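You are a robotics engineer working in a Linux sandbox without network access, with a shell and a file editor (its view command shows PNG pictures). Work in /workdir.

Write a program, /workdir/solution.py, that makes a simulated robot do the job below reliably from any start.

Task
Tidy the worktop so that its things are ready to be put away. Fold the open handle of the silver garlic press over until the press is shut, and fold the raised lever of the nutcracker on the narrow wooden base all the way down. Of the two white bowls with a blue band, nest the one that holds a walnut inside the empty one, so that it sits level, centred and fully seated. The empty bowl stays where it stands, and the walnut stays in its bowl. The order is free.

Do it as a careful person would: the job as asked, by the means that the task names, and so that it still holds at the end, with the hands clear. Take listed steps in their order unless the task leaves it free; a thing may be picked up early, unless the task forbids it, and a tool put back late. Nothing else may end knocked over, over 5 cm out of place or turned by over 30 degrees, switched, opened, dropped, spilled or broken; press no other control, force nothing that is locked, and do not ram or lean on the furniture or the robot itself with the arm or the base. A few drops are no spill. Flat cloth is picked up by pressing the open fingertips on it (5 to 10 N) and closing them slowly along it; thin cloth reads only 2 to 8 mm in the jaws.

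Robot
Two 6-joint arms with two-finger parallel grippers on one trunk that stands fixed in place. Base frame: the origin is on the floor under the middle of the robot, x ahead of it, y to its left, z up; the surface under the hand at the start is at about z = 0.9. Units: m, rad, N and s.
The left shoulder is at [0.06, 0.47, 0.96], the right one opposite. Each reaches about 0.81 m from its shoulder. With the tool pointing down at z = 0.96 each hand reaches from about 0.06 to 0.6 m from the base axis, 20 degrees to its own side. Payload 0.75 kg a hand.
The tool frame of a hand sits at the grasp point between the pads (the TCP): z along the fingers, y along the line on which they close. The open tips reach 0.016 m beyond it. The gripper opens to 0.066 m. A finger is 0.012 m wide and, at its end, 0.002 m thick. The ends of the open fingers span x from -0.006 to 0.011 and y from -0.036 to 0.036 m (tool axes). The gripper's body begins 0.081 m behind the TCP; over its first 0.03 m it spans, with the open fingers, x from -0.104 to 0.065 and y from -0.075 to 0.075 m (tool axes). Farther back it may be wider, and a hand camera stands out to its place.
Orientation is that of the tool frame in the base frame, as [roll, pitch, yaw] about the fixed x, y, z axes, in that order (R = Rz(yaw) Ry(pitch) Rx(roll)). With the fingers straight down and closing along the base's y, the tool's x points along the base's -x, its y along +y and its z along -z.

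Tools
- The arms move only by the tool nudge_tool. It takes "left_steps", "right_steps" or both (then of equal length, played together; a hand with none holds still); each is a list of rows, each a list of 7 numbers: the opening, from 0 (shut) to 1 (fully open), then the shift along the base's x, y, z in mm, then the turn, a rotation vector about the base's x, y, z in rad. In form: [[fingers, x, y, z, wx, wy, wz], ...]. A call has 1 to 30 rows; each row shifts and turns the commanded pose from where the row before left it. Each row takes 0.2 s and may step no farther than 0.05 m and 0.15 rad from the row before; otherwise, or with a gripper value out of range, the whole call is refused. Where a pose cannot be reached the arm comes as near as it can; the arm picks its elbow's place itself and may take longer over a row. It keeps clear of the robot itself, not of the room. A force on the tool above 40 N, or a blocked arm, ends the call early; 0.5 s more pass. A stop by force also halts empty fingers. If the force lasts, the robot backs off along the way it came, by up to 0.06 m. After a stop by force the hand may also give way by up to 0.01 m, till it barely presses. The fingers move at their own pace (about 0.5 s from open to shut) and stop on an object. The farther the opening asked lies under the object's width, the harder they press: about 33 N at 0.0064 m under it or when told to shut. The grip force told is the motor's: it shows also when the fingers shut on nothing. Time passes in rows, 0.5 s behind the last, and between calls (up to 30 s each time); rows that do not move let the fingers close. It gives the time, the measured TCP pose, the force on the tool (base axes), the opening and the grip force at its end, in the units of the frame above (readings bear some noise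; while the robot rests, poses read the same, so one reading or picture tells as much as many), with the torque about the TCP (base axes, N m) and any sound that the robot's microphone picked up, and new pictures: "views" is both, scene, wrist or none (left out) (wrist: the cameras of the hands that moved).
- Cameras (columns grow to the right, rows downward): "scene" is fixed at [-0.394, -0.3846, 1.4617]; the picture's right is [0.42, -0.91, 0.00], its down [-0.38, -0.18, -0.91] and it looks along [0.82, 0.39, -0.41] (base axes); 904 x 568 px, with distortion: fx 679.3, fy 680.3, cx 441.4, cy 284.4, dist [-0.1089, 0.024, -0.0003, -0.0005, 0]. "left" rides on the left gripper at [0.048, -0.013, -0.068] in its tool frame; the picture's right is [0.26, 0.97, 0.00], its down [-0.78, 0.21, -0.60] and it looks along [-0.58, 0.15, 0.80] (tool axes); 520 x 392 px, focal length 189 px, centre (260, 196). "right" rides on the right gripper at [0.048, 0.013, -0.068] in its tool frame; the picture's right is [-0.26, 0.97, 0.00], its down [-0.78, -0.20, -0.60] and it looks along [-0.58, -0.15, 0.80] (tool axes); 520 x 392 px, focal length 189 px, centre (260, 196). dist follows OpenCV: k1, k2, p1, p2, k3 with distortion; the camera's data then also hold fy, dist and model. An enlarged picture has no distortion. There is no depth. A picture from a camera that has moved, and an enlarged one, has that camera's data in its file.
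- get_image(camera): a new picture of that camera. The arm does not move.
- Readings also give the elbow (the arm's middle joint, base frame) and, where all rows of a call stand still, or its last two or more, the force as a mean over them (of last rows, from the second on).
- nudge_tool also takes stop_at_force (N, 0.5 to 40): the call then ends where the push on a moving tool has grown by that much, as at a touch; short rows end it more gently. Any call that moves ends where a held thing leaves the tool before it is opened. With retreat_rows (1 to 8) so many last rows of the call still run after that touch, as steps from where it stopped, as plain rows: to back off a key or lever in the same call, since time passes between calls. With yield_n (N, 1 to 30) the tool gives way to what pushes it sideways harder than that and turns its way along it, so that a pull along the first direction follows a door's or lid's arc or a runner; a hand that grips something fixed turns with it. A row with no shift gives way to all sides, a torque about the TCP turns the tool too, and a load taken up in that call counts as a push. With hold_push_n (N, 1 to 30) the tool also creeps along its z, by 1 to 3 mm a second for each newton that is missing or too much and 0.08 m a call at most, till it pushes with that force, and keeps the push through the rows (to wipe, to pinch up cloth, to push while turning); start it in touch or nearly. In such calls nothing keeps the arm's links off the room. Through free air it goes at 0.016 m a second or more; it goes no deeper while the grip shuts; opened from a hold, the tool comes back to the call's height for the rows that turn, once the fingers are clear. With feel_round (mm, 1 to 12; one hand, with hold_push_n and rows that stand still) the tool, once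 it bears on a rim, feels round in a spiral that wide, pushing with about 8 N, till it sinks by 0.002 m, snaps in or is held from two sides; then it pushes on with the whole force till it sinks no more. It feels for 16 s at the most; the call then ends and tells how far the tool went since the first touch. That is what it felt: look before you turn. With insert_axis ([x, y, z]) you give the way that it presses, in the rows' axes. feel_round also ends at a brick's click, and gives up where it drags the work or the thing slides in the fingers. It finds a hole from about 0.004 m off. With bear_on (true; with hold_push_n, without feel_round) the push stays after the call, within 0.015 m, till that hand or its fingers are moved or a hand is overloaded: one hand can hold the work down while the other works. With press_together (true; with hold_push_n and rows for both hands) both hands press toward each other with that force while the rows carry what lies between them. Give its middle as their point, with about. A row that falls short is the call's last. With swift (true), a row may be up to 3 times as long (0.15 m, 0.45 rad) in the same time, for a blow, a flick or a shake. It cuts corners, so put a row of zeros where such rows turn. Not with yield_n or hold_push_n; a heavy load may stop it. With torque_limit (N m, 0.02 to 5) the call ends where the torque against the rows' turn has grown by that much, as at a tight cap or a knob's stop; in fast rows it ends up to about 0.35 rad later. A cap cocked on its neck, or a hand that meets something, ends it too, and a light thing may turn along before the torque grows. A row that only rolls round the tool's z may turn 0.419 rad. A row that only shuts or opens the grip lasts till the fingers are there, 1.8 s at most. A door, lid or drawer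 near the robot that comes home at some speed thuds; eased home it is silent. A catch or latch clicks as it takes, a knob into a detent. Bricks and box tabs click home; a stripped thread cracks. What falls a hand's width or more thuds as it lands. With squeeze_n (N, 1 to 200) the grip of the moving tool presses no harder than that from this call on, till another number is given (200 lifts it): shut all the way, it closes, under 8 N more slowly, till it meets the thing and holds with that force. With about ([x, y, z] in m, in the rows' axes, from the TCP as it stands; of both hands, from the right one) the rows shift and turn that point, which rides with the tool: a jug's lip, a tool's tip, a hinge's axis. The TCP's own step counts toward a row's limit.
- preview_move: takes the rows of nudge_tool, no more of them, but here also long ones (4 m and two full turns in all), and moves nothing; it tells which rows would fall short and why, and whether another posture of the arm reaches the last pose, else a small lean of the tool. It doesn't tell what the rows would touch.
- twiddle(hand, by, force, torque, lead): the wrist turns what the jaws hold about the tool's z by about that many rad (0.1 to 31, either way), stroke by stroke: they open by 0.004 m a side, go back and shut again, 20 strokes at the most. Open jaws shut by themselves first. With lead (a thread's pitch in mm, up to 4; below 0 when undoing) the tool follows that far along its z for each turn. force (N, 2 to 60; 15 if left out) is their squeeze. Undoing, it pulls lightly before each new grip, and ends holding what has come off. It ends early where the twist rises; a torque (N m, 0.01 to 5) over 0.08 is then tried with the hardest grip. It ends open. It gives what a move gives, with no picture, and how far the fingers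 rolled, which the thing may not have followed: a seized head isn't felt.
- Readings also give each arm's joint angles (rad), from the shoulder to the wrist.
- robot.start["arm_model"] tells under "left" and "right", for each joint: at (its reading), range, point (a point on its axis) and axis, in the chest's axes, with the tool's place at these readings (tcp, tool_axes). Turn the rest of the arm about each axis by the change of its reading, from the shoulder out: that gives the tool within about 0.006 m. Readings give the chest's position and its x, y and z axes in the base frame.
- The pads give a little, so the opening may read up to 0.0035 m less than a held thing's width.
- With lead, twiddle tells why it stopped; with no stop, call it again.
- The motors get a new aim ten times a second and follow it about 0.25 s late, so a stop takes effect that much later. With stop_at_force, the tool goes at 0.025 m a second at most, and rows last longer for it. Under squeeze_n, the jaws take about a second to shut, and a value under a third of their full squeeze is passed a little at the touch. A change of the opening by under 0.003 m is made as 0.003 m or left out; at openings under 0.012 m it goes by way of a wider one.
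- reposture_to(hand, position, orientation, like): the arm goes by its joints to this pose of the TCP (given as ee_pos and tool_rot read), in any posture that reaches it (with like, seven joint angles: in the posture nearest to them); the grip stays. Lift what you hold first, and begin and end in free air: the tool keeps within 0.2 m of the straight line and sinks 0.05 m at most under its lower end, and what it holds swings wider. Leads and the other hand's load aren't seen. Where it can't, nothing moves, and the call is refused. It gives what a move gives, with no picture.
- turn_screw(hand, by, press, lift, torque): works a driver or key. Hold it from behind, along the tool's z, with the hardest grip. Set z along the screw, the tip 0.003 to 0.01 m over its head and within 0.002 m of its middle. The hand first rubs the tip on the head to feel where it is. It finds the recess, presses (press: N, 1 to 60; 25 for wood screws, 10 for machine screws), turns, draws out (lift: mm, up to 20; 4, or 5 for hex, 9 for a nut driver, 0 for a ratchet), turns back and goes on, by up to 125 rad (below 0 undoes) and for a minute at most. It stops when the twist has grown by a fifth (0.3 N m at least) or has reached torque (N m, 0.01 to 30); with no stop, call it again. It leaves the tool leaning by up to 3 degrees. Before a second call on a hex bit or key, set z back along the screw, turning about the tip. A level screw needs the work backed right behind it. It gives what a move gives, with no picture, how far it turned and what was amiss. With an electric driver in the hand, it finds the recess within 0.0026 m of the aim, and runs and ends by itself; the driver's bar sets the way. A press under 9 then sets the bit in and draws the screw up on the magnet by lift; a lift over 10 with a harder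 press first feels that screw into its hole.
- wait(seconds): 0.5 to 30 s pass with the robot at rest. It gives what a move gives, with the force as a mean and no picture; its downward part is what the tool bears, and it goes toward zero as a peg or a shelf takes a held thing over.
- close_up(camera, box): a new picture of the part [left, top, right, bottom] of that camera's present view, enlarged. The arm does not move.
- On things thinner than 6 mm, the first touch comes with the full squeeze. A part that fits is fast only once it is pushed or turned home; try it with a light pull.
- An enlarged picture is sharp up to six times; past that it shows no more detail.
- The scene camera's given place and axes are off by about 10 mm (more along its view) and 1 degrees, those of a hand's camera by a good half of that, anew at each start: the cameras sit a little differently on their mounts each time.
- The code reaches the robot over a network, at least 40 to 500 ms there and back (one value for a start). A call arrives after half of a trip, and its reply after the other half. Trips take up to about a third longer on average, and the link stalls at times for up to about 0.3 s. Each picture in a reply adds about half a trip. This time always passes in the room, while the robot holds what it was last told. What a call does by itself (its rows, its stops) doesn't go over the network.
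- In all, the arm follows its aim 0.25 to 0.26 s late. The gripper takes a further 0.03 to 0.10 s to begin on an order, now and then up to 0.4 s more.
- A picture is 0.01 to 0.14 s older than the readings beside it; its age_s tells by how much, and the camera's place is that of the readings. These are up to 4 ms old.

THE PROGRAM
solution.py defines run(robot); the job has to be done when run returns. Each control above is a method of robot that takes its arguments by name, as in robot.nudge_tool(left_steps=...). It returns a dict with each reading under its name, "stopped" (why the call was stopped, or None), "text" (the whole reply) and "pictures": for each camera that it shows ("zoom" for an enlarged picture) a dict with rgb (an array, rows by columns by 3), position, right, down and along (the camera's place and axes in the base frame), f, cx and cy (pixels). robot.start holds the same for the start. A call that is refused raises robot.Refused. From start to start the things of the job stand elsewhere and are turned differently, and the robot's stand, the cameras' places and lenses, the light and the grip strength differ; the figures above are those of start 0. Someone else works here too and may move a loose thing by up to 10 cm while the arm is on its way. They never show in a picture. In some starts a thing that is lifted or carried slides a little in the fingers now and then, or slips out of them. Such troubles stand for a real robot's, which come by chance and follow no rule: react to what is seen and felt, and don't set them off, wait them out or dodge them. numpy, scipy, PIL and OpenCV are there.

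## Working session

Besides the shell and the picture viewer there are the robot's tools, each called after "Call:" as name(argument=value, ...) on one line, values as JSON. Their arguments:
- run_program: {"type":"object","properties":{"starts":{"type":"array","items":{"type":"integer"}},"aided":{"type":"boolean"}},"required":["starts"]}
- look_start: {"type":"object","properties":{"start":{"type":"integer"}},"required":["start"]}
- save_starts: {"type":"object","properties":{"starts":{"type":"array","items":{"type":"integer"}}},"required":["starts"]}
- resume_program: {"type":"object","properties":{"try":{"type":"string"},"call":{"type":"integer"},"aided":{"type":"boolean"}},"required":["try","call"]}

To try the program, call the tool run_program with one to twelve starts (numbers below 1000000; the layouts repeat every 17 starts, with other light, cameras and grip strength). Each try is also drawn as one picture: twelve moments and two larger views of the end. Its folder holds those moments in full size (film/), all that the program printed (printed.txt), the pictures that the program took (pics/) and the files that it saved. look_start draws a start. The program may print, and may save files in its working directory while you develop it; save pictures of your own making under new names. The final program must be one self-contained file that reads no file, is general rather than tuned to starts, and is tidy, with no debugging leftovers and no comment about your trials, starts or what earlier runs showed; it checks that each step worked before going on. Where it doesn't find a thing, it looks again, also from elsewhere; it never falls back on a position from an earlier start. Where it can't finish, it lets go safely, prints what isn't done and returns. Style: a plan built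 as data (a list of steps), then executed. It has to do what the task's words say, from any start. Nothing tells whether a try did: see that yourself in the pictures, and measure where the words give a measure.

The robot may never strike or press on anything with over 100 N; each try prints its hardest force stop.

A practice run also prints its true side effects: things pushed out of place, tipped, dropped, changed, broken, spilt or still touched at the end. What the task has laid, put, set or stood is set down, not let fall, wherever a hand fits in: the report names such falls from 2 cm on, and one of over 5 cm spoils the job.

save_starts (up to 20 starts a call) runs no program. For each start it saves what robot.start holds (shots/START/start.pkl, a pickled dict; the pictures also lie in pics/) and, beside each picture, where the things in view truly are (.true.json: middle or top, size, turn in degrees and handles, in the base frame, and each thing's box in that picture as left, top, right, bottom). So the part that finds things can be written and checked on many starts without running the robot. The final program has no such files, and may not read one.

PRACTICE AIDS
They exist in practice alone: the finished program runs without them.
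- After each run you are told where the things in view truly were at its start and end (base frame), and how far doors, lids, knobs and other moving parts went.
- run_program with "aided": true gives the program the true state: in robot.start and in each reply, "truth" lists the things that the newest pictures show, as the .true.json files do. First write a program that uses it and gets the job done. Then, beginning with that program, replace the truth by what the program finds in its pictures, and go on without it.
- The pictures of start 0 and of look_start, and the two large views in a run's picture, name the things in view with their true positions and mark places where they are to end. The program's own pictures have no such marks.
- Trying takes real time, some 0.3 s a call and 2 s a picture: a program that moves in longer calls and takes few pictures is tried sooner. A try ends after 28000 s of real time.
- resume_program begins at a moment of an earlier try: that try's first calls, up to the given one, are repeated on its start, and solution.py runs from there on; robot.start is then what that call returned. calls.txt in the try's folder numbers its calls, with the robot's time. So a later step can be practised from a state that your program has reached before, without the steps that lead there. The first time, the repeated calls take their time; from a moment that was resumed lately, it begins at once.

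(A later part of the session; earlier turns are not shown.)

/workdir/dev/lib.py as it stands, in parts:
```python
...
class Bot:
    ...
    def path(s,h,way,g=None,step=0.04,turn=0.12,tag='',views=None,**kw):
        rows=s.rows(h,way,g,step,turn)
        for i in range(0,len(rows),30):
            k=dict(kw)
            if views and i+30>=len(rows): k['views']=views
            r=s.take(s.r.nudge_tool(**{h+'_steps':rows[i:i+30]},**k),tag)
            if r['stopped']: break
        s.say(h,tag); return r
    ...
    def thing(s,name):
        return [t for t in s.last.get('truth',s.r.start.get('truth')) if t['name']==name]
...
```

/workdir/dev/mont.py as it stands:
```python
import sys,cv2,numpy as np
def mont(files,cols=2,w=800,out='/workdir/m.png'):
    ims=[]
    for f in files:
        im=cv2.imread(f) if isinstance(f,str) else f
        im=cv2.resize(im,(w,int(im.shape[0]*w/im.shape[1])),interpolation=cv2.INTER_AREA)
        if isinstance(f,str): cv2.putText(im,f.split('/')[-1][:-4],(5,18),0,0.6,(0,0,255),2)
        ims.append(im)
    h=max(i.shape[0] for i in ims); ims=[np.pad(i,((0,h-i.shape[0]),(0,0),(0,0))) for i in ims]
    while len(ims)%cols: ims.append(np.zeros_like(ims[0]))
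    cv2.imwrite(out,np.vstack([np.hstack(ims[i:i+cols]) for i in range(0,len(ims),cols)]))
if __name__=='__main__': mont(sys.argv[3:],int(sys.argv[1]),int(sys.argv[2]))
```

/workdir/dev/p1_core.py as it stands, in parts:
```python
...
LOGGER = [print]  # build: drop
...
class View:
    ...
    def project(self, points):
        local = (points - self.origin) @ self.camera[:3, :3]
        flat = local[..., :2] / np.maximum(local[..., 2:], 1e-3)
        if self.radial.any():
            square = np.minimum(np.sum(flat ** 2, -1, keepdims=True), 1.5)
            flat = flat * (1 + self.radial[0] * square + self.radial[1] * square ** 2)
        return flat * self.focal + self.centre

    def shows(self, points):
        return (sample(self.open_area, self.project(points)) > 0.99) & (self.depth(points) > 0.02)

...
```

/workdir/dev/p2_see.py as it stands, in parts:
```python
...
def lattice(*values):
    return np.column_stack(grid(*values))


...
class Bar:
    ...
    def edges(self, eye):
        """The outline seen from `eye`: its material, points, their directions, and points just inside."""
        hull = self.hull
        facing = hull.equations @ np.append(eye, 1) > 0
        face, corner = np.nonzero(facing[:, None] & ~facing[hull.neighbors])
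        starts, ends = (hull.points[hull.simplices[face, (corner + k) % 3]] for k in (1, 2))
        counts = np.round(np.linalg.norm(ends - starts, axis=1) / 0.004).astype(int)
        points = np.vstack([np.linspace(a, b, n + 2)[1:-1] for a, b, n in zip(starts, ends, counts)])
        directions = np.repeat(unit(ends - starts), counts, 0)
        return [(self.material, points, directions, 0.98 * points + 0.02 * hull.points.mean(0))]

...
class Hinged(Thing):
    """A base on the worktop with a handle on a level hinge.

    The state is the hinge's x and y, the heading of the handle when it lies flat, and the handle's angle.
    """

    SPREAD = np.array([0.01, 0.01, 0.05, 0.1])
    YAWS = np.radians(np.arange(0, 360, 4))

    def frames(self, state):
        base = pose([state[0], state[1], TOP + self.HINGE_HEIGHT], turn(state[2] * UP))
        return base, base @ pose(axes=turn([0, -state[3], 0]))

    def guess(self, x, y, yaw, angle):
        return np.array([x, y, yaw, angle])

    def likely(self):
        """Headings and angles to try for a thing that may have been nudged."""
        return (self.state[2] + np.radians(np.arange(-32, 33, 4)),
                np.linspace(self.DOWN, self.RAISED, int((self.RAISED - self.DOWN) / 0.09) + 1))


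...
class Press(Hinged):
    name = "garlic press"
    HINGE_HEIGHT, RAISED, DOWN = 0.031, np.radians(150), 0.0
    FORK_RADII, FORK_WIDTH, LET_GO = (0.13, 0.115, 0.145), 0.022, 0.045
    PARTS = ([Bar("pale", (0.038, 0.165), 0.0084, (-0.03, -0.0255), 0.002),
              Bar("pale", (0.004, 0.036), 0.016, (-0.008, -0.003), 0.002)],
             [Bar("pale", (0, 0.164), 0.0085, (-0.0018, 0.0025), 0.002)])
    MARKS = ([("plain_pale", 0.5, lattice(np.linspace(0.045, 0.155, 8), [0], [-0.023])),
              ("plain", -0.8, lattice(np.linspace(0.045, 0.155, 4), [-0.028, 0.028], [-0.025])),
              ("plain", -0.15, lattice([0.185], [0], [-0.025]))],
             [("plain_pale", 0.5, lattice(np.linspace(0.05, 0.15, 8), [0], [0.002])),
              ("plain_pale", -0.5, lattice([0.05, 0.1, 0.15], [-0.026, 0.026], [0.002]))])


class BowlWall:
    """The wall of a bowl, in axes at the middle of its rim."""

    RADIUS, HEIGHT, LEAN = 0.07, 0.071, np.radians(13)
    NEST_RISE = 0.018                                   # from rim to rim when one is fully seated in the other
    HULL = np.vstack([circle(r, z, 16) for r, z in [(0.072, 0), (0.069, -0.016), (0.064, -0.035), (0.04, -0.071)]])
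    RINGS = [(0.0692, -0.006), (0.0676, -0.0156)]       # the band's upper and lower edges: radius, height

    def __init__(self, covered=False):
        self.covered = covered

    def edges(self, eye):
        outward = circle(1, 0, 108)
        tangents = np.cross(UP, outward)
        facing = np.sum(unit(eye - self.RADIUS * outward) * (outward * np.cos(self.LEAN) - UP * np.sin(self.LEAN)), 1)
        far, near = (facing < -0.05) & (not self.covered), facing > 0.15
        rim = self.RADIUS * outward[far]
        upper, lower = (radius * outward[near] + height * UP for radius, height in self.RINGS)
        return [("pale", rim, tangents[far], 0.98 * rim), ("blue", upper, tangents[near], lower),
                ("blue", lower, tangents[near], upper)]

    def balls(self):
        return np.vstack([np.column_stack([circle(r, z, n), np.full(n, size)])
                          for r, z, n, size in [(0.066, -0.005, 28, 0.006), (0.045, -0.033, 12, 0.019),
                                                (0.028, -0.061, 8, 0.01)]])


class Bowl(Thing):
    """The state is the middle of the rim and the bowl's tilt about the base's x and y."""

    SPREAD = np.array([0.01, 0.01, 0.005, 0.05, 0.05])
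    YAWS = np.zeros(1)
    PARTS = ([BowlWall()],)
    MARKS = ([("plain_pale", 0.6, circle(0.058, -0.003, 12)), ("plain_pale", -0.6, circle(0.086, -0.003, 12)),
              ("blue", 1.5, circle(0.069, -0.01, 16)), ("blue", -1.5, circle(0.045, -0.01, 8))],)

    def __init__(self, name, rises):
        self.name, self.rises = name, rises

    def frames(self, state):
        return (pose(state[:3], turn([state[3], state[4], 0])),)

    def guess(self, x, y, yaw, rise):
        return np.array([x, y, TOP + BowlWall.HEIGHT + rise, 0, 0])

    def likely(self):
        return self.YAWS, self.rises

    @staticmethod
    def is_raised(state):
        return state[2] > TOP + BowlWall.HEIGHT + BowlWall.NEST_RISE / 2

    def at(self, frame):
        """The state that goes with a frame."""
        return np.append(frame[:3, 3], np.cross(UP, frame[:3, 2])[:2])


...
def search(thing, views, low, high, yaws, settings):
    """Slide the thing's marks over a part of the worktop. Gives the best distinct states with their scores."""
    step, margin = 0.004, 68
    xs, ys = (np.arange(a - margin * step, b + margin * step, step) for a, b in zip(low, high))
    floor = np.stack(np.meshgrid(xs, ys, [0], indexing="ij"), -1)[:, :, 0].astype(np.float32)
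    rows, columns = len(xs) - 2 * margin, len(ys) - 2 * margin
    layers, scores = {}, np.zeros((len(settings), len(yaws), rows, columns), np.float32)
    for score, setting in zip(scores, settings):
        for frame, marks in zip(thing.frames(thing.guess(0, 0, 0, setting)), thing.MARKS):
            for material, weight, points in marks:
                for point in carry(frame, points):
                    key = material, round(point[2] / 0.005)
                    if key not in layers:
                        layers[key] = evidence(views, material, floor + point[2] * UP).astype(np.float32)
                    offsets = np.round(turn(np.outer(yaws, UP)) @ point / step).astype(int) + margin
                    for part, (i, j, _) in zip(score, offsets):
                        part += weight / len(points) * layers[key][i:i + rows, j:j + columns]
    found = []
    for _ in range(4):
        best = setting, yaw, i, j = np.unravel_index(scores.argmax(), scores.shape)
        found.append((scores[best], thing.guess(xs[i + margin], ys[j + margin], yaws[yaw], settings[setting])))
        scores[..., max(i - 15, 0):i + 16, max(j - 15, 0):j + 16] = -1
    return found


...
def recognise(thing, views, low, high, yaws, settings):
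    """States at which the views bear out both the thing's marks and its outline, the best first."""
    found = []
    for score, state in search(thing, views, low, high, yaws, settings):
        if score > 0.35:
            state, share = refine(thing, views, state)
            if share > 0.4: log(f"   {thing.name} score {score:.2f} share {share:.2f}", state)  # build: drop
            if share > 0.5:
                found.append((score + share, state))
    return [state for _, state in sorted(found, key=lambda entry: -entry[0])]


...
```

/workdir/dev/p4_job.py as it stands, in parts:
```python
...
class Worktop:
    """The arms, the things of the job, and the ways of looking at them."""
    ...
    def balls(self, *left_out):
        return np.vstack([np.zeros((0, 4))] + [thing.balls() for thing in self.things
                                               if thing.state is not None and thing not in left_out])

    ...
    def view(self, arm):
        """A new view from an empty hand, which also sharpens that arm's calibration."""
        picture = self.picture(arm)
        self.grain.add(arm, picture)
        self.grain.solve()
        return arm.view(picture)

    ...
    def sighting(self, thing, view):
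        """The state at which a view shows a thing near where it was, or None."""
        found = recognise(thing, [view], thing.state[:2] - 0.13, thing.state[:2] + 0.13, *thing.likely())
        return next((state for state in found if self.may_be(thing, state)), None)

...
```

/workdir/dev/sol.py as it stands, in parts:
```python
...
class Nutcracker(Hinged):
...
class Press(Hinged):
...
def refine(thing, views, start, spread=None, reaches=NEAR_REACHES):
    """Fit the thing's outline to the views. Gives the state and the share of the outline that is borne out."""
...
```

View /workdir/m.png

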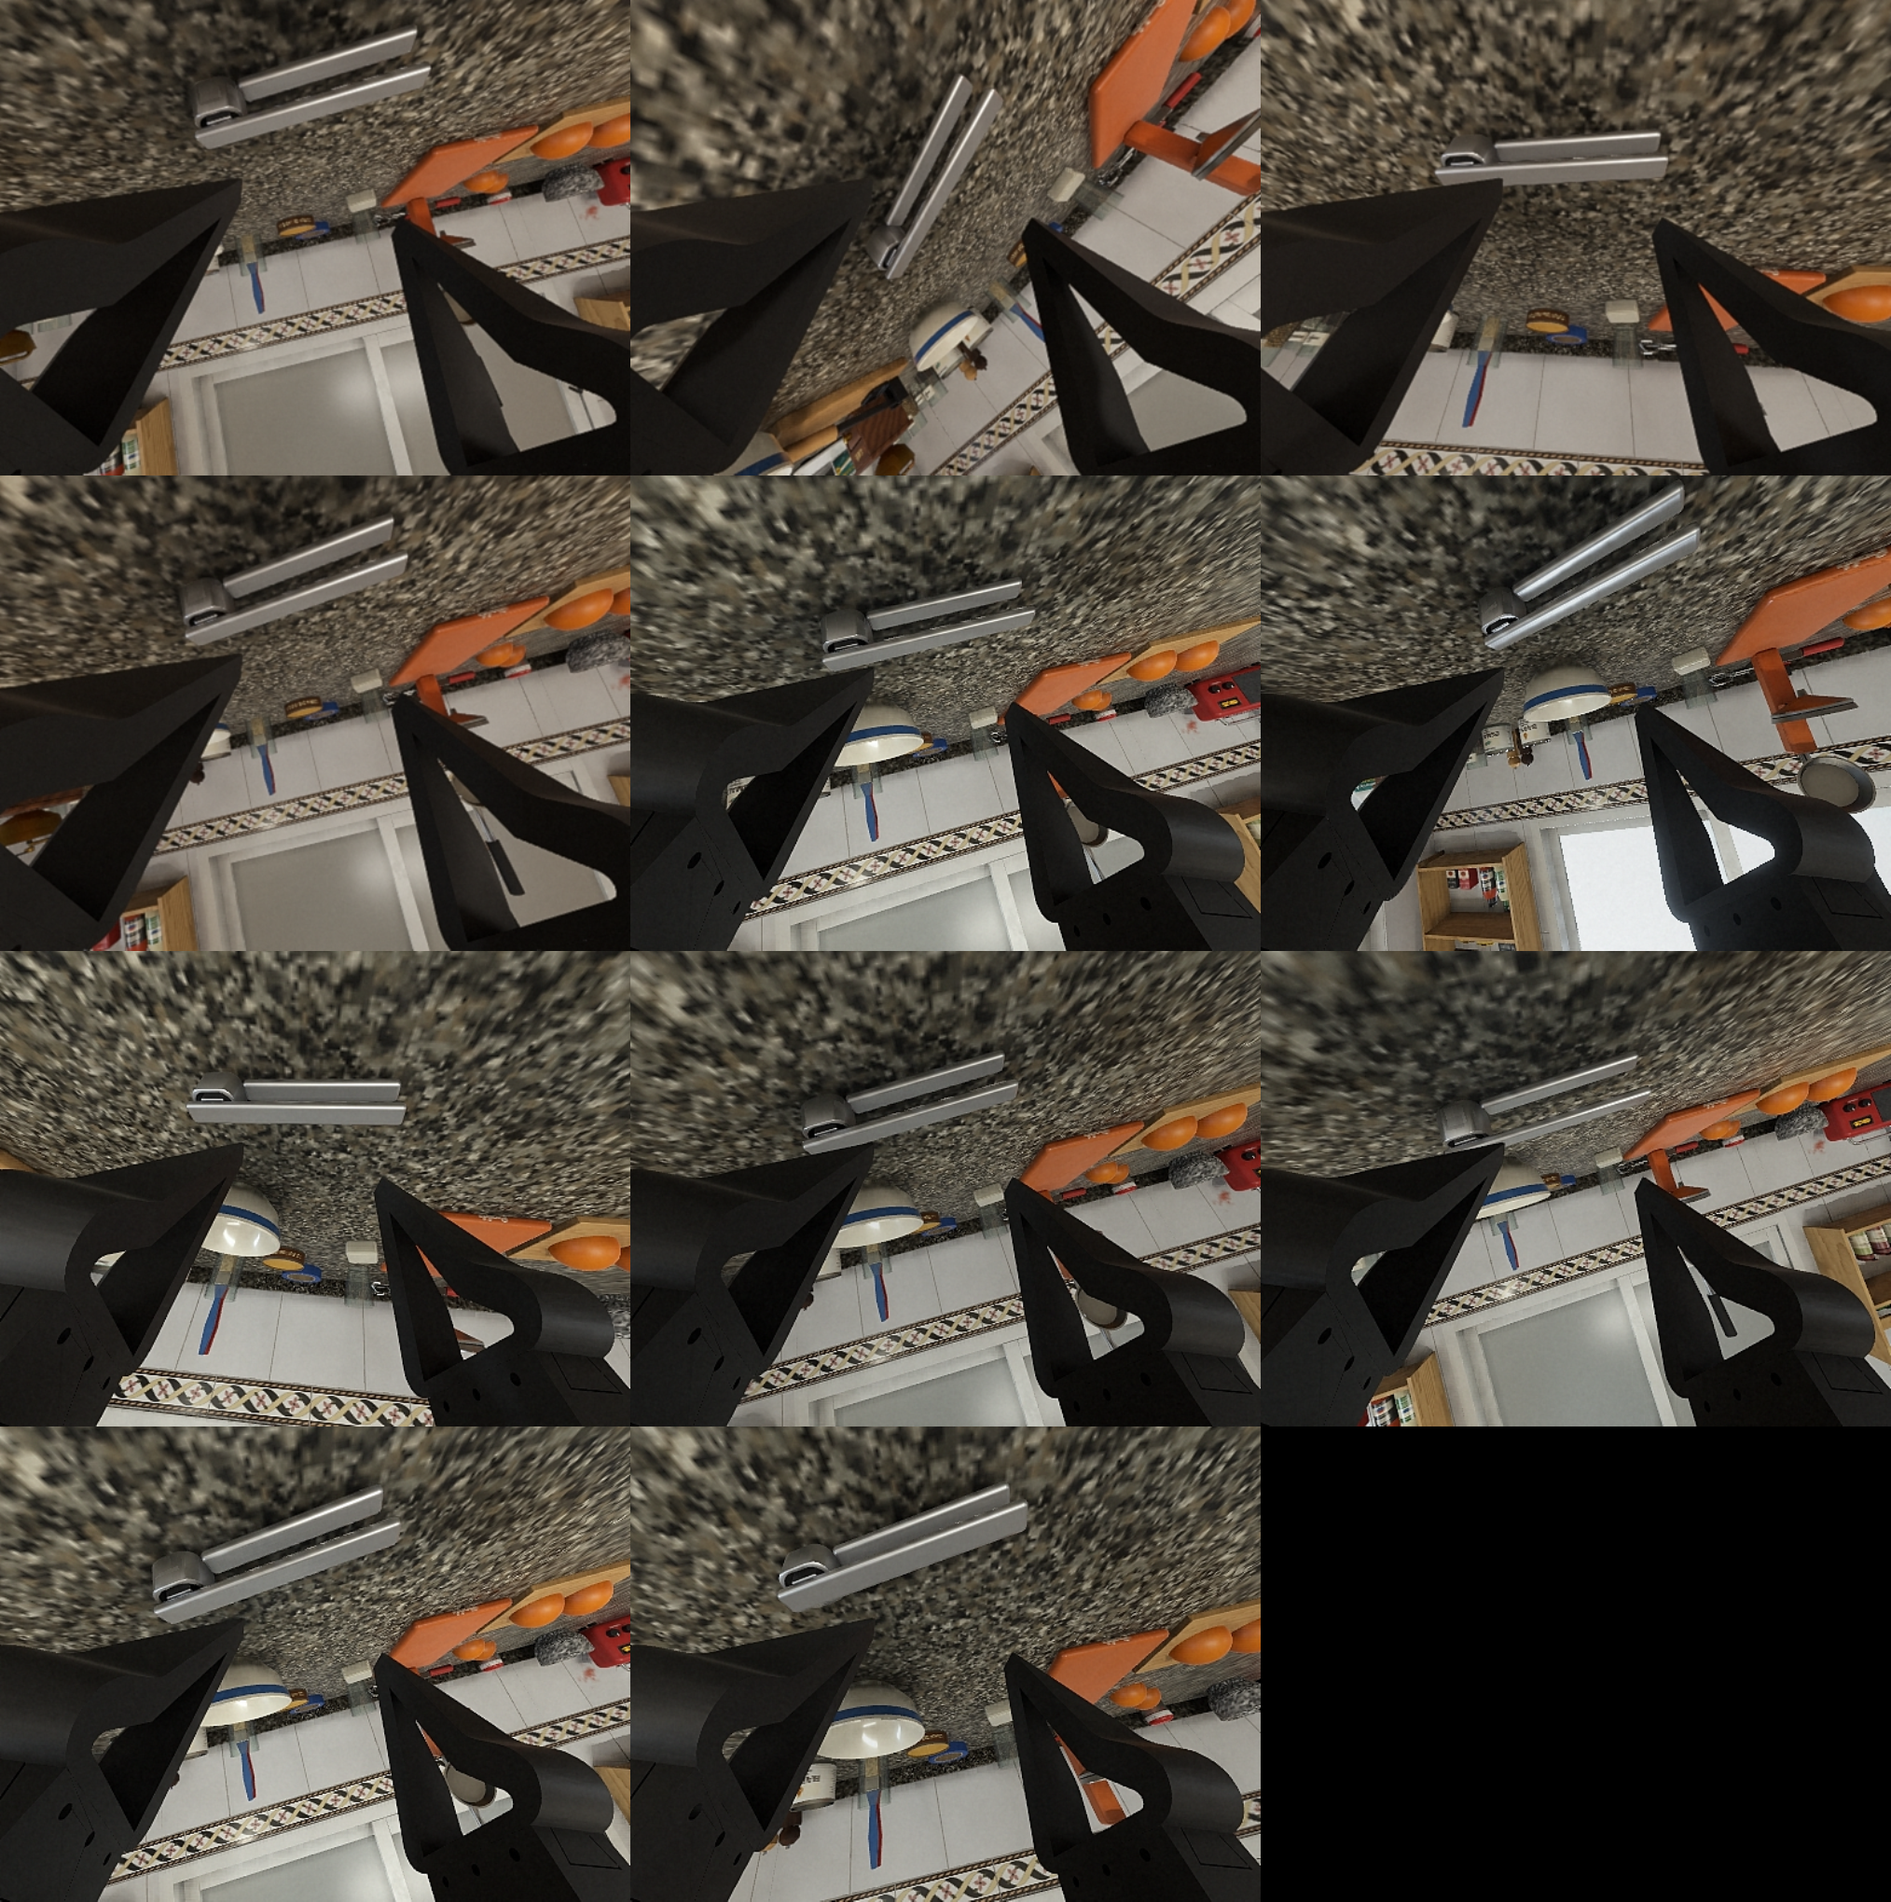

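```bash
cd /workdir && ls runs/*/dump.pkl | wc -l; ls runs | cut -c1-3 | uniq -c | tr '\n' ' '; nproc; cat > dev/bench.py <<'E'
import sys,pickle,glob,time; sys.path.insert(0,'/workdir/dev')
from p4_job import *
from multiprocessing import Pool
LOGGER[0]=lambda *a:None
np.set_printoptions(precision=3,suppress=True,linewidth=170)
def truth_state(name,T):
    key='garlic press handle' if 'press' in name else None
    for t in T:
        if 'pivot' in t and (('press' in name and 'garlic' in t['name']) or ('nut' in name and 'nutcracker' in t['name'])):
            return t
def load():
    out=[]
    for f in sorted(glob.glob('/workdir/runs/*/dump.pkl')):
        try: D=pickle.load(open(f,'rb'))
        except Exception as ex: continue
        for k,e in enumerate(D):
            if e[0]=='look' and e[-1] and len(e)==5 and 'bowl' not in e[1]:
                t=truth_state(e[1],e[-1])
                if t: out.append((f.split('/')[-2],k,e[1],e[2],e[3],t))
    return out
if __name__=='__main__':
    L=load(); print(len(L)); 
    for l in L[-12:]: print(l[0],l[2],l[4],l[5])
    pickle.dump(L,open('/tmp/looks.pkl','wb'))
E
python3 dev/bench.py
```

```text
17
      1 002       1 003       1 004       1 005       1 006       1 007       2 008       8 009       2 010       2 011       2 012       1 013       3 014       1 015       1 016       2 017       4 018       3 019       8 020 2Traceback (most recent call last):
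  File "/workdir/dev/bench.py", line 22, in <module>
    L=load(); print(len(L));
  File "/workdir/dev/bench.py", line 17, in load
    if e[0]=='look' and e[-1] and len(e)==5 and 'bowl' not in e[1]:
                        ~^^^^
ValueError: The truth value of an array with more than one element is ambiguous. Use a.any() or a.all()
```

```bash
cd /workdir && sed -i "s/if e\[0\]=='look' and e\[-1\] and len(e)==5/if e[0]=='look' and len(e)==5 and isinstance(e[-1],list)/" dev/bench.py && python3 dev/bench.py
```

```text
79
020_start148 garlic press [0.4   0.139 1.544 2.619] {'name': 'garlic press handle', 'centre': [0.39, 0.086, 0.966], 'handles': [[0.39, 0.029, 0.996]], 'moves': 'turns', 'axis': [1.0, 0.0, 0.0], 'pivot': [0.39, 0.147, 0.931], 'now': 150.0, 'shut_open': [0.0, 150.0]}
020_start148 garlic press [0.399 0.14  1.538 0.   ] {'name': 'garlic press handle', 'centre': [0.388, 0.217, 0.931], 'handles': [[0.383, 0.281, 0.934]], 'moves': 'turns', 'axis': [1.0, 0.08, 0.0], 'pivot': [0.394, 0.147, 0.931], 'now': -0.0, 'shut_open': [0.0, 150.0]}
020_start148 garlic press [0.399 0.14  1.538 0.   ] {'name': 'garlic press handle', 'centre': [0.388, 0.217, 0.931], 'handles': [[0.383, 0.281, 0.934]], 'moves': 'turns', 'axis': [1.0, 0.08, 0.0], 'pivot': [0.394, 0.147, 0.931], 'now': -0.0, 'shut_open': [0.0, 150.0]}
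020_start148 garlic press [0.399 0.14  1.538 0.   ] {'name': 'garlic press handle', 'centre': [0.388, 0.217, 0.931], 'handles': [[0.383, 0.281, 0.934]], 'moves': 'turns', 'axis': [1.0, 0.08, 0.0], 'pivot': [0.394, 0.147, 0.931], 'now': -0.0, 'shut_open': [0.0, 150.0]}
020_start148 garlic press [0.404 0.141 1.644 0.023] {'name': 'garlic press handle', 'centre': [0.388, 0.217, 0.931], 'handles': [[0.383, 0.281, 0.934]], 'moves': 'turns', 'axis': [1.0, 0.08, 0.0], 'pivot': [0.394, 0.147, 0.931], 'now': -0.0, 'shut_open': [0.0, 150.0]}
020_start148 garlic press [0.404 0.141 1.644 0.023] {'name': 'garlic press handle', 'centre': [0.388, 0.217, 0.931], 'handles': [[0.383, 0.281, 0.934]], 'moves': 'turns', 'axis': [1.0, 0.08, 0.0], 'pivot': [0.394, 0.147, 0.931], 'now': -0.0, 'shut_open': [0.0, 150.0]}
020_start148 garlic press [0.41  0.142 1.633 0.   ] {'name': 'garlic press handle', 'centre': [0.368, 0.216, 0.931], 'handles': [[0.357, 0.28, 0.934]], 'moves': 'turns', 'axis': [0.98, 0.17, 0.0], 'pivot': [0.38, 0.147, 0.931], 'now': -0.0, 'shut_open': [0.0, 150.0]}
020_start148 garlic press [0.41  0.142 1.633 0.   ] {'name': 'garlic press handle', 'centre': [0.368, 0.216, 0.931], 'handles': [[0.357, 0.28, 0.934]], 'moves': 'turns', 'axis': [0.98, 0.17, 0.0], 'pivot': [0.38, 0.147, 0.931], 'now': -0.0, 'shut_open': [0.0, 150.0]}
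020_start150 nutcracker [ 0.666 -0.216  3.144  1.395] {'name': 'nutcracker lever', 'centre': [0.639, -0.22, 1.105], 'handles': [[0.63, -0.22, 1.157]], 'moves': 'turns', 'axis': [0.0, -1.0, 0.0], 'pivot': [0.664, -0.22, 0.962], 'now': -79.9, 'shut_open': [-80.0, 7.0]}
020_start150 nutcracker [ 0.667 -0.215  3.15  -0.122] {'name': 'nutcracker lever', 'centre': [0.52, -0.22, 0.945], 'handles': [[0.467, -0.22, 0.939]], 'moves': 'turns', 'axis': [0.0, -1.0, 0.0], 'pivot': [0.664, -0.22, 0.962], 'now': 7.0, 'shut_open': [-80.0, 7.0]}
020_start150 garlic press [0.42  0.149 1.572 2.617] {'name': 'garlic press handle', 'centre': [0.421, 0.084, 0.966], 'handles': [[0.421, 0.027, 0.996]], 'moves': 'turns', 'axis': [1.0, 0.0, 0.0], 'pivot': [0.421, 0.145, 0.931], 'now': 150.0, 'shut_open': [0.0, 150.0]}
020_start150 garlic press [0.423 0.15  1.659 0.   ] {'name': 'garlic press handle', 'centre': [0.421, 0.215, 0.931], 'handles': [[0.419, 0.28, 0.934]], 'moves': 'turns', 'axis': [1.0, 0.03, 0.0], 'pivot': [0.423, 0.145, 0.931], 'now': -0.0, 'shut_open': [0.0, 150.0]}
```

```bash
cd /workdir && cat > dev/bench2.py <<'E'
import sys,pickle,glob,time; sys.path.insert(0,'/workdir/dev')
from p4_job import *
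from multiprocessing import Pool
LOGGER[0]=lambda *a:None
np.set_printoptions(precision=3,suppress=True,linewidth=170)
L=pickle.load(open('/tmp/looks.pkl','rb'))
def tstate(name,t):
    ax=t['axis']; 
    if 'press' in name: return np.array([*t['pivot'][:2],np.arctan2(ax[1],ax[0])+np.pi/2,np.radians(t['now'])])
    return np.array([*t['pivot'][:2],(np.arctan2(ax[1],ax[0])-np.pi/2)%(2*np.pi),-np.radians(t['now'])])
def ref(i):
    run,k,name,v,st,t=L[i]; th=Press() if 'press' in name else Nutcracker(); T=tstate(name,t)
    rng=np.random.default_rng(0); best=[]
    for n in range(14):
        s0=T+np.r_[rng.uniform(-.01,.01,2)*(n>0),0,0]
        s,sh=refine(th,[v],s0); best.append((sh,s))
    sh,s=max(best,key=lambda b:b[0])
    return s,sh,T
if __name__=='__main__':
    t=time.time(); R=Pool(2).map(ref,range(len(L))); pickle.dump(R,open('/tmp/refs.pkl','wb')); print(time.time()-t)
    for l,(s,sh,T) in zip(L,R): print(l[0],l[2][:6],f'{np.degrees(T[3]):4.0f} share {sh:.2f}',((s-T)*[1000,1000,57.3,57.3]).round(1))
E
python3 dev/bench2.py
```

```text
38.137083530426025
018_start129 nutcra   80 share 0.88 [ 2.6 -6.7 -0.5  0.5]
018_start129 nutcra   -7 share 0.79 [ 3.3 -6.9 -0.6 -0.4]
018_start129 garlic  150 share 0.77 [ 5.8 -5.1 -1.1  0.1]
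018_start129 garlic   -0 share 0.88 [ 8.3 -3.7  0.5  1.1]
018_start135 nutcra   80 share 0.86 [ 0.8 -7.  -0.4  0.3]
018_start135 nutcra   -7 share 0.74 [ 2.8 -6.7 -0.3 -0.4]
018_start135 garlic  150 share 0.81 [ 8.1 -3.6 -1.4 -0.5]
018_start135 garlic   -0 share 0.87 [13.9 -4.3  0.8  1.3]
018_start141 nutcra   80 share 0.84 [5.9 5.1 0.  0.4]
018_start141 nutcra   -7 share 0.73 [6.4 6.7 0.5 0.3]
018_start141 nutcra   -7 share 0.77 [ 4.7  7.2  0.4 -0.1]
018_start141 garlic  150 share 0.91 [ 4.2  7.6 -0.1 -0.9]
018_start141 garlic   -0 share 0.79 [11.3  9.8  2.3  1.3]
018_start143 nutcra   80 share 0.87 [ 2.2 -7.  -0.9  0.3]
018_start143 nutcra   -7 share 0.73 [ 2.7 -6.  -0.5 -0.5]
018_start143 garlic  150 share 0.94 [ 7.2 -2.6 -1.2  0.1]
018_start143 garlic   -0 share 0.87 [12.2 -3.2  0.1  1.1]
019_start122 nutcra   80 share 0.86 [ 4.8 -2.9 -0.2  0.5]
019_start122 nutcra   -7 share 0.77 [ 5.  -1.7 -0.1 -0.5]
019_start122 garlic  150 share 0.88 [ 7.  -1.5 -0.6  0.2]
019_start122 garlic   -0 share 0.86 [9.  1.  0.5 1.2]
019_start122 garlic   -0 share 0.88 [7.5 0.6 0.5 1.4]
019_start125 nutcra   80 share 0.91 [ 0.8 12.9  1.1  0.6]
019_start125 nutcra   -7 share 0.75 [ 0.9 12.9  1.1 -0.1]
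019_start125 garlic  150 share 0.85 [-4.8  6.4  0.6 -0.1]
019_start125 garlic   -0 share 0.87 [-3.9  8.4  1.8  0.9]
019_start125 garlic   -0 share 0.82 [-3.6 -1.   1.8  1.2]
019_start141 nutcra   80 share 0.86 [5.3 4.9 0.1 0.2]
019_start141 nutcra   -7 share 0.74 [6.1 6.5 0.5 0.2]
019_start141 nutcra   -7 share 0.78 [ 4.9  6.9  0.4 -0. ]
019_start141 garlic  150 share 0.91 [ 4.3  7.5 -0.2 -0.9]
019_start141 garlic   -0 share 0.79 [11.4 10.2  2.   1.3]
020_start136 nutcra   80 share 0.90 [ 4.1 -2.8 -0.2  0.3]
020_start136 nutcra   -7 share 0.55 [ 2.8 -4.3 -0.1 -0.4]
020_start136 nutcra   -7 share 0.66 [ 2.2 -3.6 -0.  -0.1]
020_start136 garlic  150 share 0.88 [ 5.3 -1.  -0.9  0.1]
020_start136 garlic   -0 share 0.86 [9.3 1.3 1.2 1.2]
020_start136 garlic   -0 share 0.73 [6.  0.4 0.4 1.3]
020_start138 nutcra   80 share 0.90 [-3.6 -7.6 -0.7  0.8]
020_start138 nutcra   -7 share 0.72 [-3.4 -7.3 -0.6 -0.5]
020_start138 garlic  150 share 0.93 [ 1.5 -6.1 -1.4  0.2]
020_start138 garlic   -0 share 0.85 [ 4.3 -4.   0.1  0.9]
020_start138 garlic   -0 share 0.89 [ 2.2 -3.9 -0.4  0.9]
020_start138 garlic   -0 share 0.89 [ 1.7 -4.9 -0.5  0.9]
020_start138 garlic   -0 share 0.88 [ 4.5 -4.   0.   1. ]
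020_start140 nutcra   80 share 0.89 [ 5.3  2.1 -0.1  1.1]
020_start140 nutcra   -7 share 0.77 [ 4.6  2.8  0.1 -0.1]
020_start140 garlic  150 share 0.90 [ 4.2  2.2 -0.3 -0.1]
020_start140 garlic   -0 share 0.85 [9.4 3.6 1.4 1.2]
020_start140 garlic   -0 share 0.88 [8.7 2.7 1.1 1.2]
020_start140 garlic   -0 share 0.87 [6.1 2.7 0.7 1.2]
020_start140 garlic   -0 share 0.83 [10.2 -8.7  1.3  1.2]
020_start144 nutcra   80 share 0.90 [1.8 4.9 0.3 0.5]
020_start144 nutcra   -7 share 0.72 [ 2.3  5.   0.4 -0.4]
020_start144 nutcra   -7 share 0.77 [ 1.8  5.   0.2 -0.1]
020_start144 garlic  150 share 0.84 [ 1.7  1.9 -0.4  0.9]
020_start144 garlic   -0 share 0.88 [6.1 1.8 0.6 1. ]
020_start145 nutcra   80 share 0.89 [-5.5 -4.7 -0.5 -0. ]
020_start145 nutcra   -7 share 0.76 [-4.8 -4.4 -0.3 -0.3]
020_start145 garlic  150 share 0.88 [-2.4 -3.5 -1.1  0.9]
020_start145 garlic   -0 share 0.88 [ 2.1 -2.8  0.8  1. ]
020_start147 nutcra   80 share 0.90 [2.5 0.4 0.2 0.2]
020_start147 nutcra   -7 share 0.71 [ 3.2 -1.1  0.1 -0.1]
020_start147 garlic  150 share 0.85 [ 2.6 -1.7 -0.5  0.2]
020_start147 garlic   -0 share 0.85 [4.3 2.  0.4 1. ]
020_start148 nutcra   80 share 0.87 [ 3.7 -9.9 -0.9  0.2]
020_start148 nutcra   -7 share 0.73 [ 5.2 -8.6 -0.8 -0.3]
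020_start148 garlic  150 share 0.93 [ 9.4 -6.6 -2.  -0.4]
020_start148 garlic   -0 share 0.89 [14.2 -4.4  0.2  1.1]
020_start148 garlic   -0 share 0.79 [14.6  0.6  0.4  1.1]
020_start148 garlic   -0 share 0.79 [11.9 -5.5 -0.3  0.7]
020_start148 garlic   -0 share 0.75 [13.  10.3  0.1  1.3]
020_start148 garlic   -0 share 0.72 [14.6 -5.  -1.4 -1.9]
020_start148 garlic   -0 share 0.84 [11.9  0.6 -0.1  1.1]
020_start148 garlic   -0 share 0.85 [10.5 -4.4 -0.7  0.3]
020_start150 nutcra   80 share 0.88 [3.4 4.9 0.5 0.6]
020_start150 nutcra   -7 share 0.71 [ 4.6  5.7  0.6 -0.1]
020_start150 garlic  150 share 0.93 [ 3.1  4.  -0.3 -0.2]
020_start150 garlic   -0 share 0.88 [7.1 5.7 1.7 1.1]
```

```bash
cd /workdir && cat > dev/bench3.py <<'E'
import sys,pickle,glob,time; sys.path.insert(0,'/workdir/dev')
from p4_job import *
import p2_see
from multiprocessing import Pool
LOGGER[0]=lambda *a:None
np.set_printoptions(precision=3,suppress=True,linewidth=170)
L=pickle.load(open('/tmp/looks.pkl','rb')); R=pickle.load(open('/tmp/refs.pkl','rb'))
MOVED=int(sys.argv[1]) if len(sys.argv)>1 else 0
def one(i):
    run,k,name,v,st,t=L[i]; th=Press() if 'press' in name else Nutcracker(); rng=np.random.default_rng(i)
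    th.state=np.array(st,float)
    if MOVED: th.state[:3]+=np.r_[rng.uniform(-.07,.07,2),rng.uniform(-.3,.3)]
    top=Worktop.__new__(Worktop); top.full=Bowl('a',[0]); top.empty=Bowl('b',[0])
    t0=time.process_time(); s=top.sighting(th,v); dt=time.process_time()-t0
    if s is None: return None,dt,None
    return np.linalg.norm(th.balls(s)-th.balls(R[i][0]),axis=1).mean(),dt,s
if __name__=='__main__':
    O=Pool(2).map(one,range(len(L)))
    bad=0
    for l,r,(e,dt,s) in zip(L,R,O):
        if e is None or e>0.003:
            bad+=1; print(l[0],l[1],l[2][:6],f'{np.degrees(r[2][3]):4.0f} ref share {r[1]:.2f}', None if e is None else (f'{e*1000:.1f}',((s-r[0])*[1000,1000,57.3,57.3]).round(1)))
    print('bad',bad,'of',len(L),'time',np.mean([o[1] for o in O]))
E
python3 dev/bench3.py 0
```

```text
018_start129 7 garlic   -0 ref share 0.88 ('14.2', array([  1.3, -14.2,   0. ,  -0.1]))
018_start135 7 garlic   -0 ref share 0.87 ('65.0', array([-0.5, 65.1,  1. ,  0. ]))
018_start141 3 nutcra   -7 ref share 0.73 None
018_start143 3 nutcra   -7 ref share 0.73 ('9.3', array([-9.3, -0.1, -0.1, -0.5]))
018_start143 7 garlic   -0 ref share 0.87 ('11.1', array([-0. , 11.1,  0.2,  0. ]))
019_start122 7 garlic   -0 ref share 0.86 None
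019_start125 7 garlic   -0 ref share 0.87 None
019_start141 3 nutcra   -7 ref share 0.74 None
019_start141 5 garlic  150 ref share 0.91 ('6.8', array([ 1.4, -6.5,  0.7,  0.2]))
019_start141 8 garlic   -0 ref share 0.79 ('10.1', array([  1.1, -10. ,   0. ,  -0.1]))
020_start136 3 nutcra   -7 ref share 0.55 None
020_start136 8 garlic   -0 ref share 0.86 None
020_start136 9 garlic   -0 ref share 0.73 ('8.9', array([ 0.4,  5.6, -3. , -4.8]))
020_start138 3 nutcra   -7 ref share 0.72 ('3.9', array([-3.9, -0.1, -0.1, -0.2]))
020_start138 7 garlic   -0 ref share 0.85 None
020_start138 8 garlic   -0 ref share 0.89 None
020_start138 9 garlic   -0 ref share 0.89 None
020_start138 10 garlic   -0 ref share 0.88 ('60.9', array([  5.9, -60.6,  -0.1,  -0.2]))
020_start140 7 garlic   -0 ref share 0.85 None
020_start140 8 garlic   -0 ref share 0.88 None
020_start140 9 garlic   -0 ref share 0.87 None
020_start140 10 garlic   -0 ref share 0.83 ('11.8', array([-0.8, 11.8,  0.2,  0.1]))
020_start144 3 nutcra   -7 ref share 0.72 None
020_start145 3 nutcra   -7 ref share 0.76 ('4.1', array([-4.1, -0.1, -0.1, -0.2]))
020_start148 3 nutcra   -7 ref share 0.73 ('4.6', array([-4.6, -0.2, -0.1, -0.2]))
020_start148 7 garlic   -0 ref share 0.89 None
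020_start148 8 garlic   -0 ref share 0.79 None
020_start148 9 garlic   -0 ref share 0.79 None
020_start148 10 garlic   -0 ref share 0.75 None
020_start148 11 garlic   -0 ref share 0.72 ('22.1', array([ 1. ,  0.1,  0.4, 34.9]))
020_start148 14 garlic   -0 ref share 0.84 None
020_start148 15 garlic   -0 ref share 0.85 ('16.0', array([  2.7, -15.7,   0.1,  -0.2]))
020_start150 3 nutcra   -7 ref share 0.71 ('15.6', array([-15.6,  -0.4,  -0.2,  -0.8]))
020_start150 4 garlic  150 ref share 0.93 ('8.0', array([-1.4,  0.8,  5.4,  3.8]))
020_start150 7 garlic   -0 ref share 0.88 ('23.5', array([  1.3, -23.4,   0.1,  -0.1]))
bad 35 of 79 time 0.7054630438987343
```

```bash
cd /workdir && cp -r dev dev_020 && python3 - <<'E'
import re
s=open('dev/p2_see.py').read()
s=s.replace('''    found = []
    for _ in range(4):
        best = setting, yaw, i, j = np.unravel_index(scores.argmax(), scores.shape)
        found.append((scores[best], thing.guess(xs[i + margin], ys[j + margin], yaws[yaw], settings[setting])))
        scores[..., max(i - 15, 0):i + 16, max(j - 15, 0):j + 16] = -1
    return found
''','''    found = []
    for _ in range(thing.CANDIDATES):
        best = setting, yaw, i, j = np.unravel_index(scores.argmax(), scores.shape)
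        found.append((scores[best], thing.guess(xs[i + margin], ys[j + margin], yaws[yaw], settings[setting])))
        scores[tuple(slice(max(k - apart, 0), k + apart + 1) for k, apart in zip(best, thing.APART))] = -1
    return found
''')
s=s.replace('''    SPREAD = np.array([0.01, 0.01, 0.05, 0.1])
    YAWS = np.radians(np.arange(0, 360, 4))
''','''    SPREAD = np.array([0.01, 0.01, 0.05, 0.1])
    YAWS = np.radians(np.arange(0, 360, 4))
    CANDIDATES, APART = 16, (3, 3, 3, 3)
''')
s=s.replace('''    YAWS = np.zeros(1)
''','''    YAWS = np.zeros(1)
    CANDIDATES, APART = 4, (1, 0, 15, 15)
''')
s=s.replace("found.append((score + share, state))","found.append((share + 0.2 * score, state))")
open('dev/p2_see.py','w').write(s)
E
python3 dev/bench3.py 0
```

```text
018_start129 7 garlic   -0 ref share 0.88 ('14.2', array([  1.3, -14.2,   0. ,  -0.1]))
018_start143 7 garlic   -0 ref share 0.87 ('11.1', array([-0. , 11.1,  0.2,  0. ]))
019_start125 8 garlic   -0 ref share 0.82 ('15.2', array([-0.4, 15.2,  0.1,  0.1]))
019_start141 8 garlic   -0 ref share 0.79 ('10.1', array([  1.1, -10. ,   0. ,  -0.1]))
020_start136 8 garlic   -0 ref share 0.86 ('8.1', array([ 1. , -8. ,  0.1, -0. ]))
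020_start138 7 garlic   -0 ref share 0.85 None
020_start138 10 garlic   -0 ref share 0.88 ('10.8', array([  1. , -10.8,  -0.1,  -0. ]))
020_start140 7 garlic   -0 ref share 0.85 ('10.8', array([  1.2, -10.7,   0.1,  -0.1]))
020_start140 8 garlic   -0 ref share 0.88 ('8.3', array([ 0.7, -8.3, -0.1, -0. ]))
020_start140 10 garlic   -0 ref share 0.83 ('11.8', array([-0.8, 11.8,  0.2,  0.1]))
020_start148 7 garlic   -0 ref share 0.89 ('34.0', array([  2.7, -33.9,   0.2,  -0.1]))
020_start148 8 garlic   -0 ref share 0.79 ('118.6', array([ 42.6, -66.2,  -1.2,  80.5]))
020_start148 9 garlic   -0 ref share 0.79 ('6.5', array([-0.4,  6.4,  0. ,  0. ]))
020_start148 10 garlic   -0 ref share 0.75 ('9.1', array([ 0.5, -9.1, -0.1, -0. ]))
020_start148 11 garlic   -0 ref share 0.72 ('59.5', array([  1. ,   0.2,   0.5, 108.8]))
020_start148 14 garlic   -0 ref share 0.84 None
bad 16 of 79 time 1.2843239807721525
```

```bash
cd /workdir && python3 - <<'E'
s=open('dev/p2_see.py').read()
old=s[s.index('    MARKS = ([("plain_pale", 0.5, lattice(np.linspace(0.045, 0.155, 8)'):s.index('class BowlWall')]
new='''    MARKS = ([("plain_pale", 0.5, lattice(np.linspace(0.045, 0.158, 8), [0], [-0.025])),
              ("plain", -0.6, lattice(np.linspace(0.045, 0.155, 4), [-0.055, 0.055], [-0.025])),
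              ("plain", -0.2, lattice([0.173, 0.183], [0], [-0.025]))],
             [("plain_pale", 0.5, lattice(np.linspace(0.006, 0.158, 10), [0], [0.002])),
              ("plain_pale", -0.4, lattice([0.05, 0.1, 0.15], [-0.055, 0.055], [0.002])),
              ("plain_pale", -0.2, lattice([0.172, 0.182], [0], [0.002]))])


'''
s=s.replace(old,new)
open('dev/p2_see.py','w').write(s)
E
python3 dev/bench3.py 0
```

```text
018_start135 7 garlic   -0 ref share 0.87 ('12.8', array([  0.3, -12.8,  -0. ,  -0.1]))
019_start125 8 garlic   -0 ref share 0.82 ('8.7', array([-0.4,  8.7, -0.1,  0. ]))
020_start136 8 garlic   -0 ref share 0.86 ('8.1', array([ 0.8, -8. ,  0. ,  0. ]))
020_start138 9 garlic   -0 ref share 0.89 ('7.5', array([ 0.7, -7.4, -0.1, -0.1]))
020_start140 10 garlic   -0 ref share 0.83 ('11.8', array([-0.9, 11.8,  0.1,  0.1]))
020_start148 7 garlic   -0 ref share 0.89 ('10.9', array([  0.7, -10.9,   0. ,  -0. ]))
020_start148 8 garlic   -0 ref share 0.79 ('4.7', array([-0.3,  4.7,  0.1,  0. ]))
020_start148 10 garlic   -0 ref share 0.75 ('15.3', array([  0.4, -15.4,  -0.4,  -0.1]))
020_start148 14 garlic   -0 ref share 0.84 ('4.7', array([ 0.6, -4.6, -0. ,  0. ]))
020_start148 15 garlic   -0 ref share 0.85 ('9.2', array([ 1.4, -9.1, -0. , -0.1]))
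bad 10 of 79 time 1.3717612795949372
```

```bash
cd /workdir && python3 - <<'E'
s=open('dev/p2_see.py').read()
s=s.replace('''        counts = np.round(np.linalg.norm(ends - starts, axis=1) / 0.004).astype(int)
''','''        lengths = np.linalg.norm(ends - starts, axis=1)
        counts = np.round(np.minimum(lengths / 0.002, 6 + lengths / 0.006)).astype(int)
''')
open('dev/p2_see.py','w').write(s)
E
python3 dev/bench2.py | awk '{print $2,$3,$5}' | sort | awk '{k=$1" "$2; a[k]=a[k]" "$3} END{for(k in a) print k,a[k]}'; python3 dev/bench3.py 0;  python3 dev/bench3.py 1
```

```text
nutcra -7  0.53 0.63 0.66 0.66 0.68 0.68 0.69 0.70 0.70 0.72 0.72 0.73 0.73 0.74 0.74 0.74 0.75 0.76 0.76
nutcra 80  0.75 0.77 0.80 0.81 0.81 0.83 0.84 0.85 0.85 0.85 0.85 0.86 0.86 0.87 0.87
   
garlic 150  0.78 0.78 0.81 0.81 0.82 0.84 0.84 0.86 0.87 0.88 0.89 0.89 0.90 0.91 0.94
garlic -0  0.61 0.70 0.73 0.73 0.75 0.75 0.76 0.77 0.77 0.78 0.78 0.81 0.81 0.81 0.81 0.81 0.81 0.82 0.82 0.82 0.82 0.82 0.83 0.84 0.84 0.86 0.86 0.86 0.88 0.90
019_start125 8 garlic   -0 ref share 0.73 ('8.6', array([-0.4,  8.5, -0.1, -0.1]))
020_start138 9 garlic   -0 ref share 0.90 ('7.5', array([ 0.8, -7.4, -0.1, -0.2]))
020_start148 8 garlic   -0 ref share 0.70 ('13.3', array([-0.8, 13.3,  0.3,  0.1]))
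020_start148 10 garlic   -0 ref share 0.61 ('20.6', array([  0.5, -20.7,  -0.5,  -0.1]))
020_start148 11 garlic   -0 ref share 0.86 ('20.8', array([-1.4, -0. , -0.7, 32.4]))
bad 5 of 79 time 1.602114454202532
019_start125 8 garlic   -0 ref share 0.73 ('8.6', array([-0.4,  8.5, -0.1, -0.1]))
020_start148 8 garlic   -0 ref share 0.70 ('8.8', array([ 0.5, -8.8, -0.1, -0.1]))
020_start148 10 garlic   -0 ref share 0.61 ('20.6', array([  0.1, -20.6,  -0.8,  -0.2]))
020_start148 11 garlic   -0 ref share 0.86 ('12.4', array([-0.6, 12.4,  0.2,  0.1]))
bad 4 of 79 time 1.5350858602151893
```

```bash
cd /workdir && python3 - <<'E'
s=open('dev/p2_see.py').read()
s=s.replace('''            if share > 0.5:
                found.append((share + 0.2 * score, state))
''','''            in_sight = max(view.shows(thing.balls(state)[:, :3]).mean() for view in views)
            if share > 0.5 and in_sight > 0.6:
                found.append((share * in_sight + 0.2 * score, state))
''')
open('dev/p2_see.py','w').write(s)
E
python3 dev/bench3.py 0;  python3 dev/bench3.py 1
```

```text
019_start125 8 garlic   -0 ref share 0.73 ('8.6', array([-0.4,  8.5, -0.1, -0.1]))
020_start138 9 garlic   -0 ref share 0.90 ('19.7', array([-1.5, 19.6,  0.2, -0. ]))
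020_start148 8 garlic   -0 ref share 0.70 ('13.3', array([-0.8, 13.3,  0.3,  0.1]))
020_start148 10 garlic   -0 ref share 0.61 ('20.6', array([  0.5, -20.7,  -0.5,  -0.1]))
020_start148 11 garlic   -0 ref share 0.86 ('6.4', array([-3.1,  5.1, -1.4, -3. ]))
bad 5 of 79 time 1.4075843399240506
019_start125 8 garlic   -0 ref share 0.73 ('8.6', array([-0.4,  8.5, -0.1, -0.1]))
020_start148 8 garlic   -0 ref share 0.70 ('8.8', array([ 0.5, -8.8, -0.1, -0.1]))
020_start148 10 garlic   -0 ref share 0.61 ('20.6', array([  0.1, -20.6,  -0.8,  -0.2]))
020_start148 11 garlic   -0 ref share 0.86 ('12.4', array([-0.6, 12.4,  0.2,  0.1]))
bad 4 of 79 time 1.1658339806202527
```

```bash
cd /workdir && cat > dev/d6.py <<'E'
import sys,pickle; sys.path.insert(0,'/workdir/dev')
from p4_job import *
from mont import mont
LOGGER[0]=lambda *a:None
np.set_printoptions(precision=3,suppress=True,linewidth=170)
ims=[]
for d in sys.argv[1:]:
    D=pickle.load(open(f'/workdir/runs/{d}/dump.pkl','rb'))
    for e in D:
        if e[0]=='look' and 'bowl' in e[1] and e[3][2]>0.98:
            v=e[2]; c=v.project(e[3][:3]).astype(int)
            dv=v.origin-e[3][:3]
            print(d,dv,np.degrees(np.arctan2(dv[2],np.hypot(*dv[:2]))),[(t['name'],t['centre'],t.get('size')) for t in e[-1] if 'walnut' in str(t.get('name')) or 'bowl' in t['name']])
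            im=np.pad(v.rgb[:,:,::-1],((100,100),(100,100),(0,0)))[c[1]+20:c[1]+180,c[0]+20:c[0]+180]
            ims+= [cv2.resize(im,None,fx=2,fy=2,interpolation=cv2.INTER_CUBIC)]
mont(ims,4,320)
E
python3 dev/d6.py 020_start138 020_start140 020_start144 020_start150
```

```text
020_start138 [-0.216 -0.07   0.068] 16.588725161264023 [('bowl', [0.662, -0.042, 0.953], [0.14, 0.14, 0.071]), ('walnut', [0.657, -0.053, 0.935], [0.033, 0.038, 0.033]), ('bowl', [0.662, -0.042, 0.935], [0.14, 0.14, 0.071])]
020_start138 [-0.188 -0.058  0.084] 23.198809246358216 [('bowl', [0.662, -0.042, 0.953], [0.14, 0.14, 0.071]), ('walnut', [0.657, -0.053, 0.935], [0.033, 0.038, 0.033]), ('bowl', [0.662, -0.042, 0.935], [0.14, 0.14, 0.071])]
020_start138 [-0.122 -0.11   0.078] 25.37255182908508 [('bowl', [0.662, -0.042, 0.953], [0.14, 0.14, 0.071]), ('walnut', [0.657, -0.053, 0.935], [0.033, 0.038, 0.033]), ('bowl', [0.662, -0.042, 0.935], [0.14, 0.14, 0.071])]
020_start138 [-0.188 -0.061  0.112] 29.59538069266005 [('bowl', [0.662, -0.042, 0.953], [0.14, 0.14, 0.071]), ('walnut', [0.657, -0.053, 0.935], [0.033, 0.038, 0.033]), ('bowl', [0.662, -0.042, 0.935], [0.14, 0.14, 0.071])]
020_start138 [-0.122 -0.109  0.079] 25.712882635566654 [('bowl', [0.662, -0.042, 0.953], [0.14, 0.14, 0.071]), ('walnut', [0.657, -0.053, 0.935], [0.033, 0.038, 0.033]), ('bowl', [0.662, -0.042, 0.935], [0.14, 0.14, 0.071])]
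020_start138 [-0.187 -0.059  0.111] 29.50493246478223 [('bowl', [0.662, -0.042, 0.953], [0.14, 0.14, 0.071]), ('walnut', [0.657, -0.053, 0.935], [0.033, 0.038, 0.033]), ('bowl', [0.662, -0.042, 0.935], [0.14, 0.14, 0.071])]
020_start138 [-0.122 -0.109  0.079] 25.83544862706553 [('bowl', [0.662, -0.042, 0.953], [0.14, 0.14, 0.071]), ('walnut', [0.657, -0.053, 0.935], [0.033, 0.038, 0.033]), ('bowl', [0.662, -0.042, 0.935], [0.14, 0.14, 0.071])]
020_start138 [-0.188 -0.062  0.113] 29.743369914364564 [('bowl', [0.662, -0.042, 0.953], [0.14, 0.14, 0.071]), ('walnut', [0.657, -0.053, 0.935], [0.033, 0.038, 0.033]), ('bowl', [0.662, -0.042, 0.935], [0.14, 0.14, 0.071])]
020_start138 [-0.122 -0.109  0.079] 25.975779236328485 [('bowl', [0.662, -0.042, 0.953], [0.14, 0.14, 0.071]), ('walnut', [0.657, -0.053, 0.935], [0.033, 0.038, 0.033]), ('bowl', [0.662, -0.042, 0.935], [0.14, 0.14, 0.071])]
020_start140 [-0.131 -0.103  0.086] 27.42469123160427 [('bowl', [0.638, -0.103, 0.953], [0.14, 0.14, 0.071]), ('walnut', [0.633, -0.113, 0.936], [0.033, 0.038, 0.033]), ('bowl', [0.638, -0.103, 0.935], [0.14, 0.14, 0.071])]
020_start144 [-0.06  -0.141  0.097] 32.2084184073432 [('bowl', [0.51, -0.025, 0.953], [0.14, 0.14, 0.071]), ('walnut', [0.509, -0.036, 0.935], [0.033, 0.038, 0.033]), ('bowl', [0.51, -0.025, 0.935], [0.14, 0.14, 0.071])]
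020_start150 [-0.094  0.122  0.091] 30.661606559862637 [('bowl', [0.611, 0.15, 0.953], [0.14, 0.14, 0.071]), ('bowl', [0.611, 0.15, 0.935], [0.14, 0.14, 0.071]), ('walnut', [0.612, 0.139, 0.935], [0.033, 0.038, 0.033])]
```

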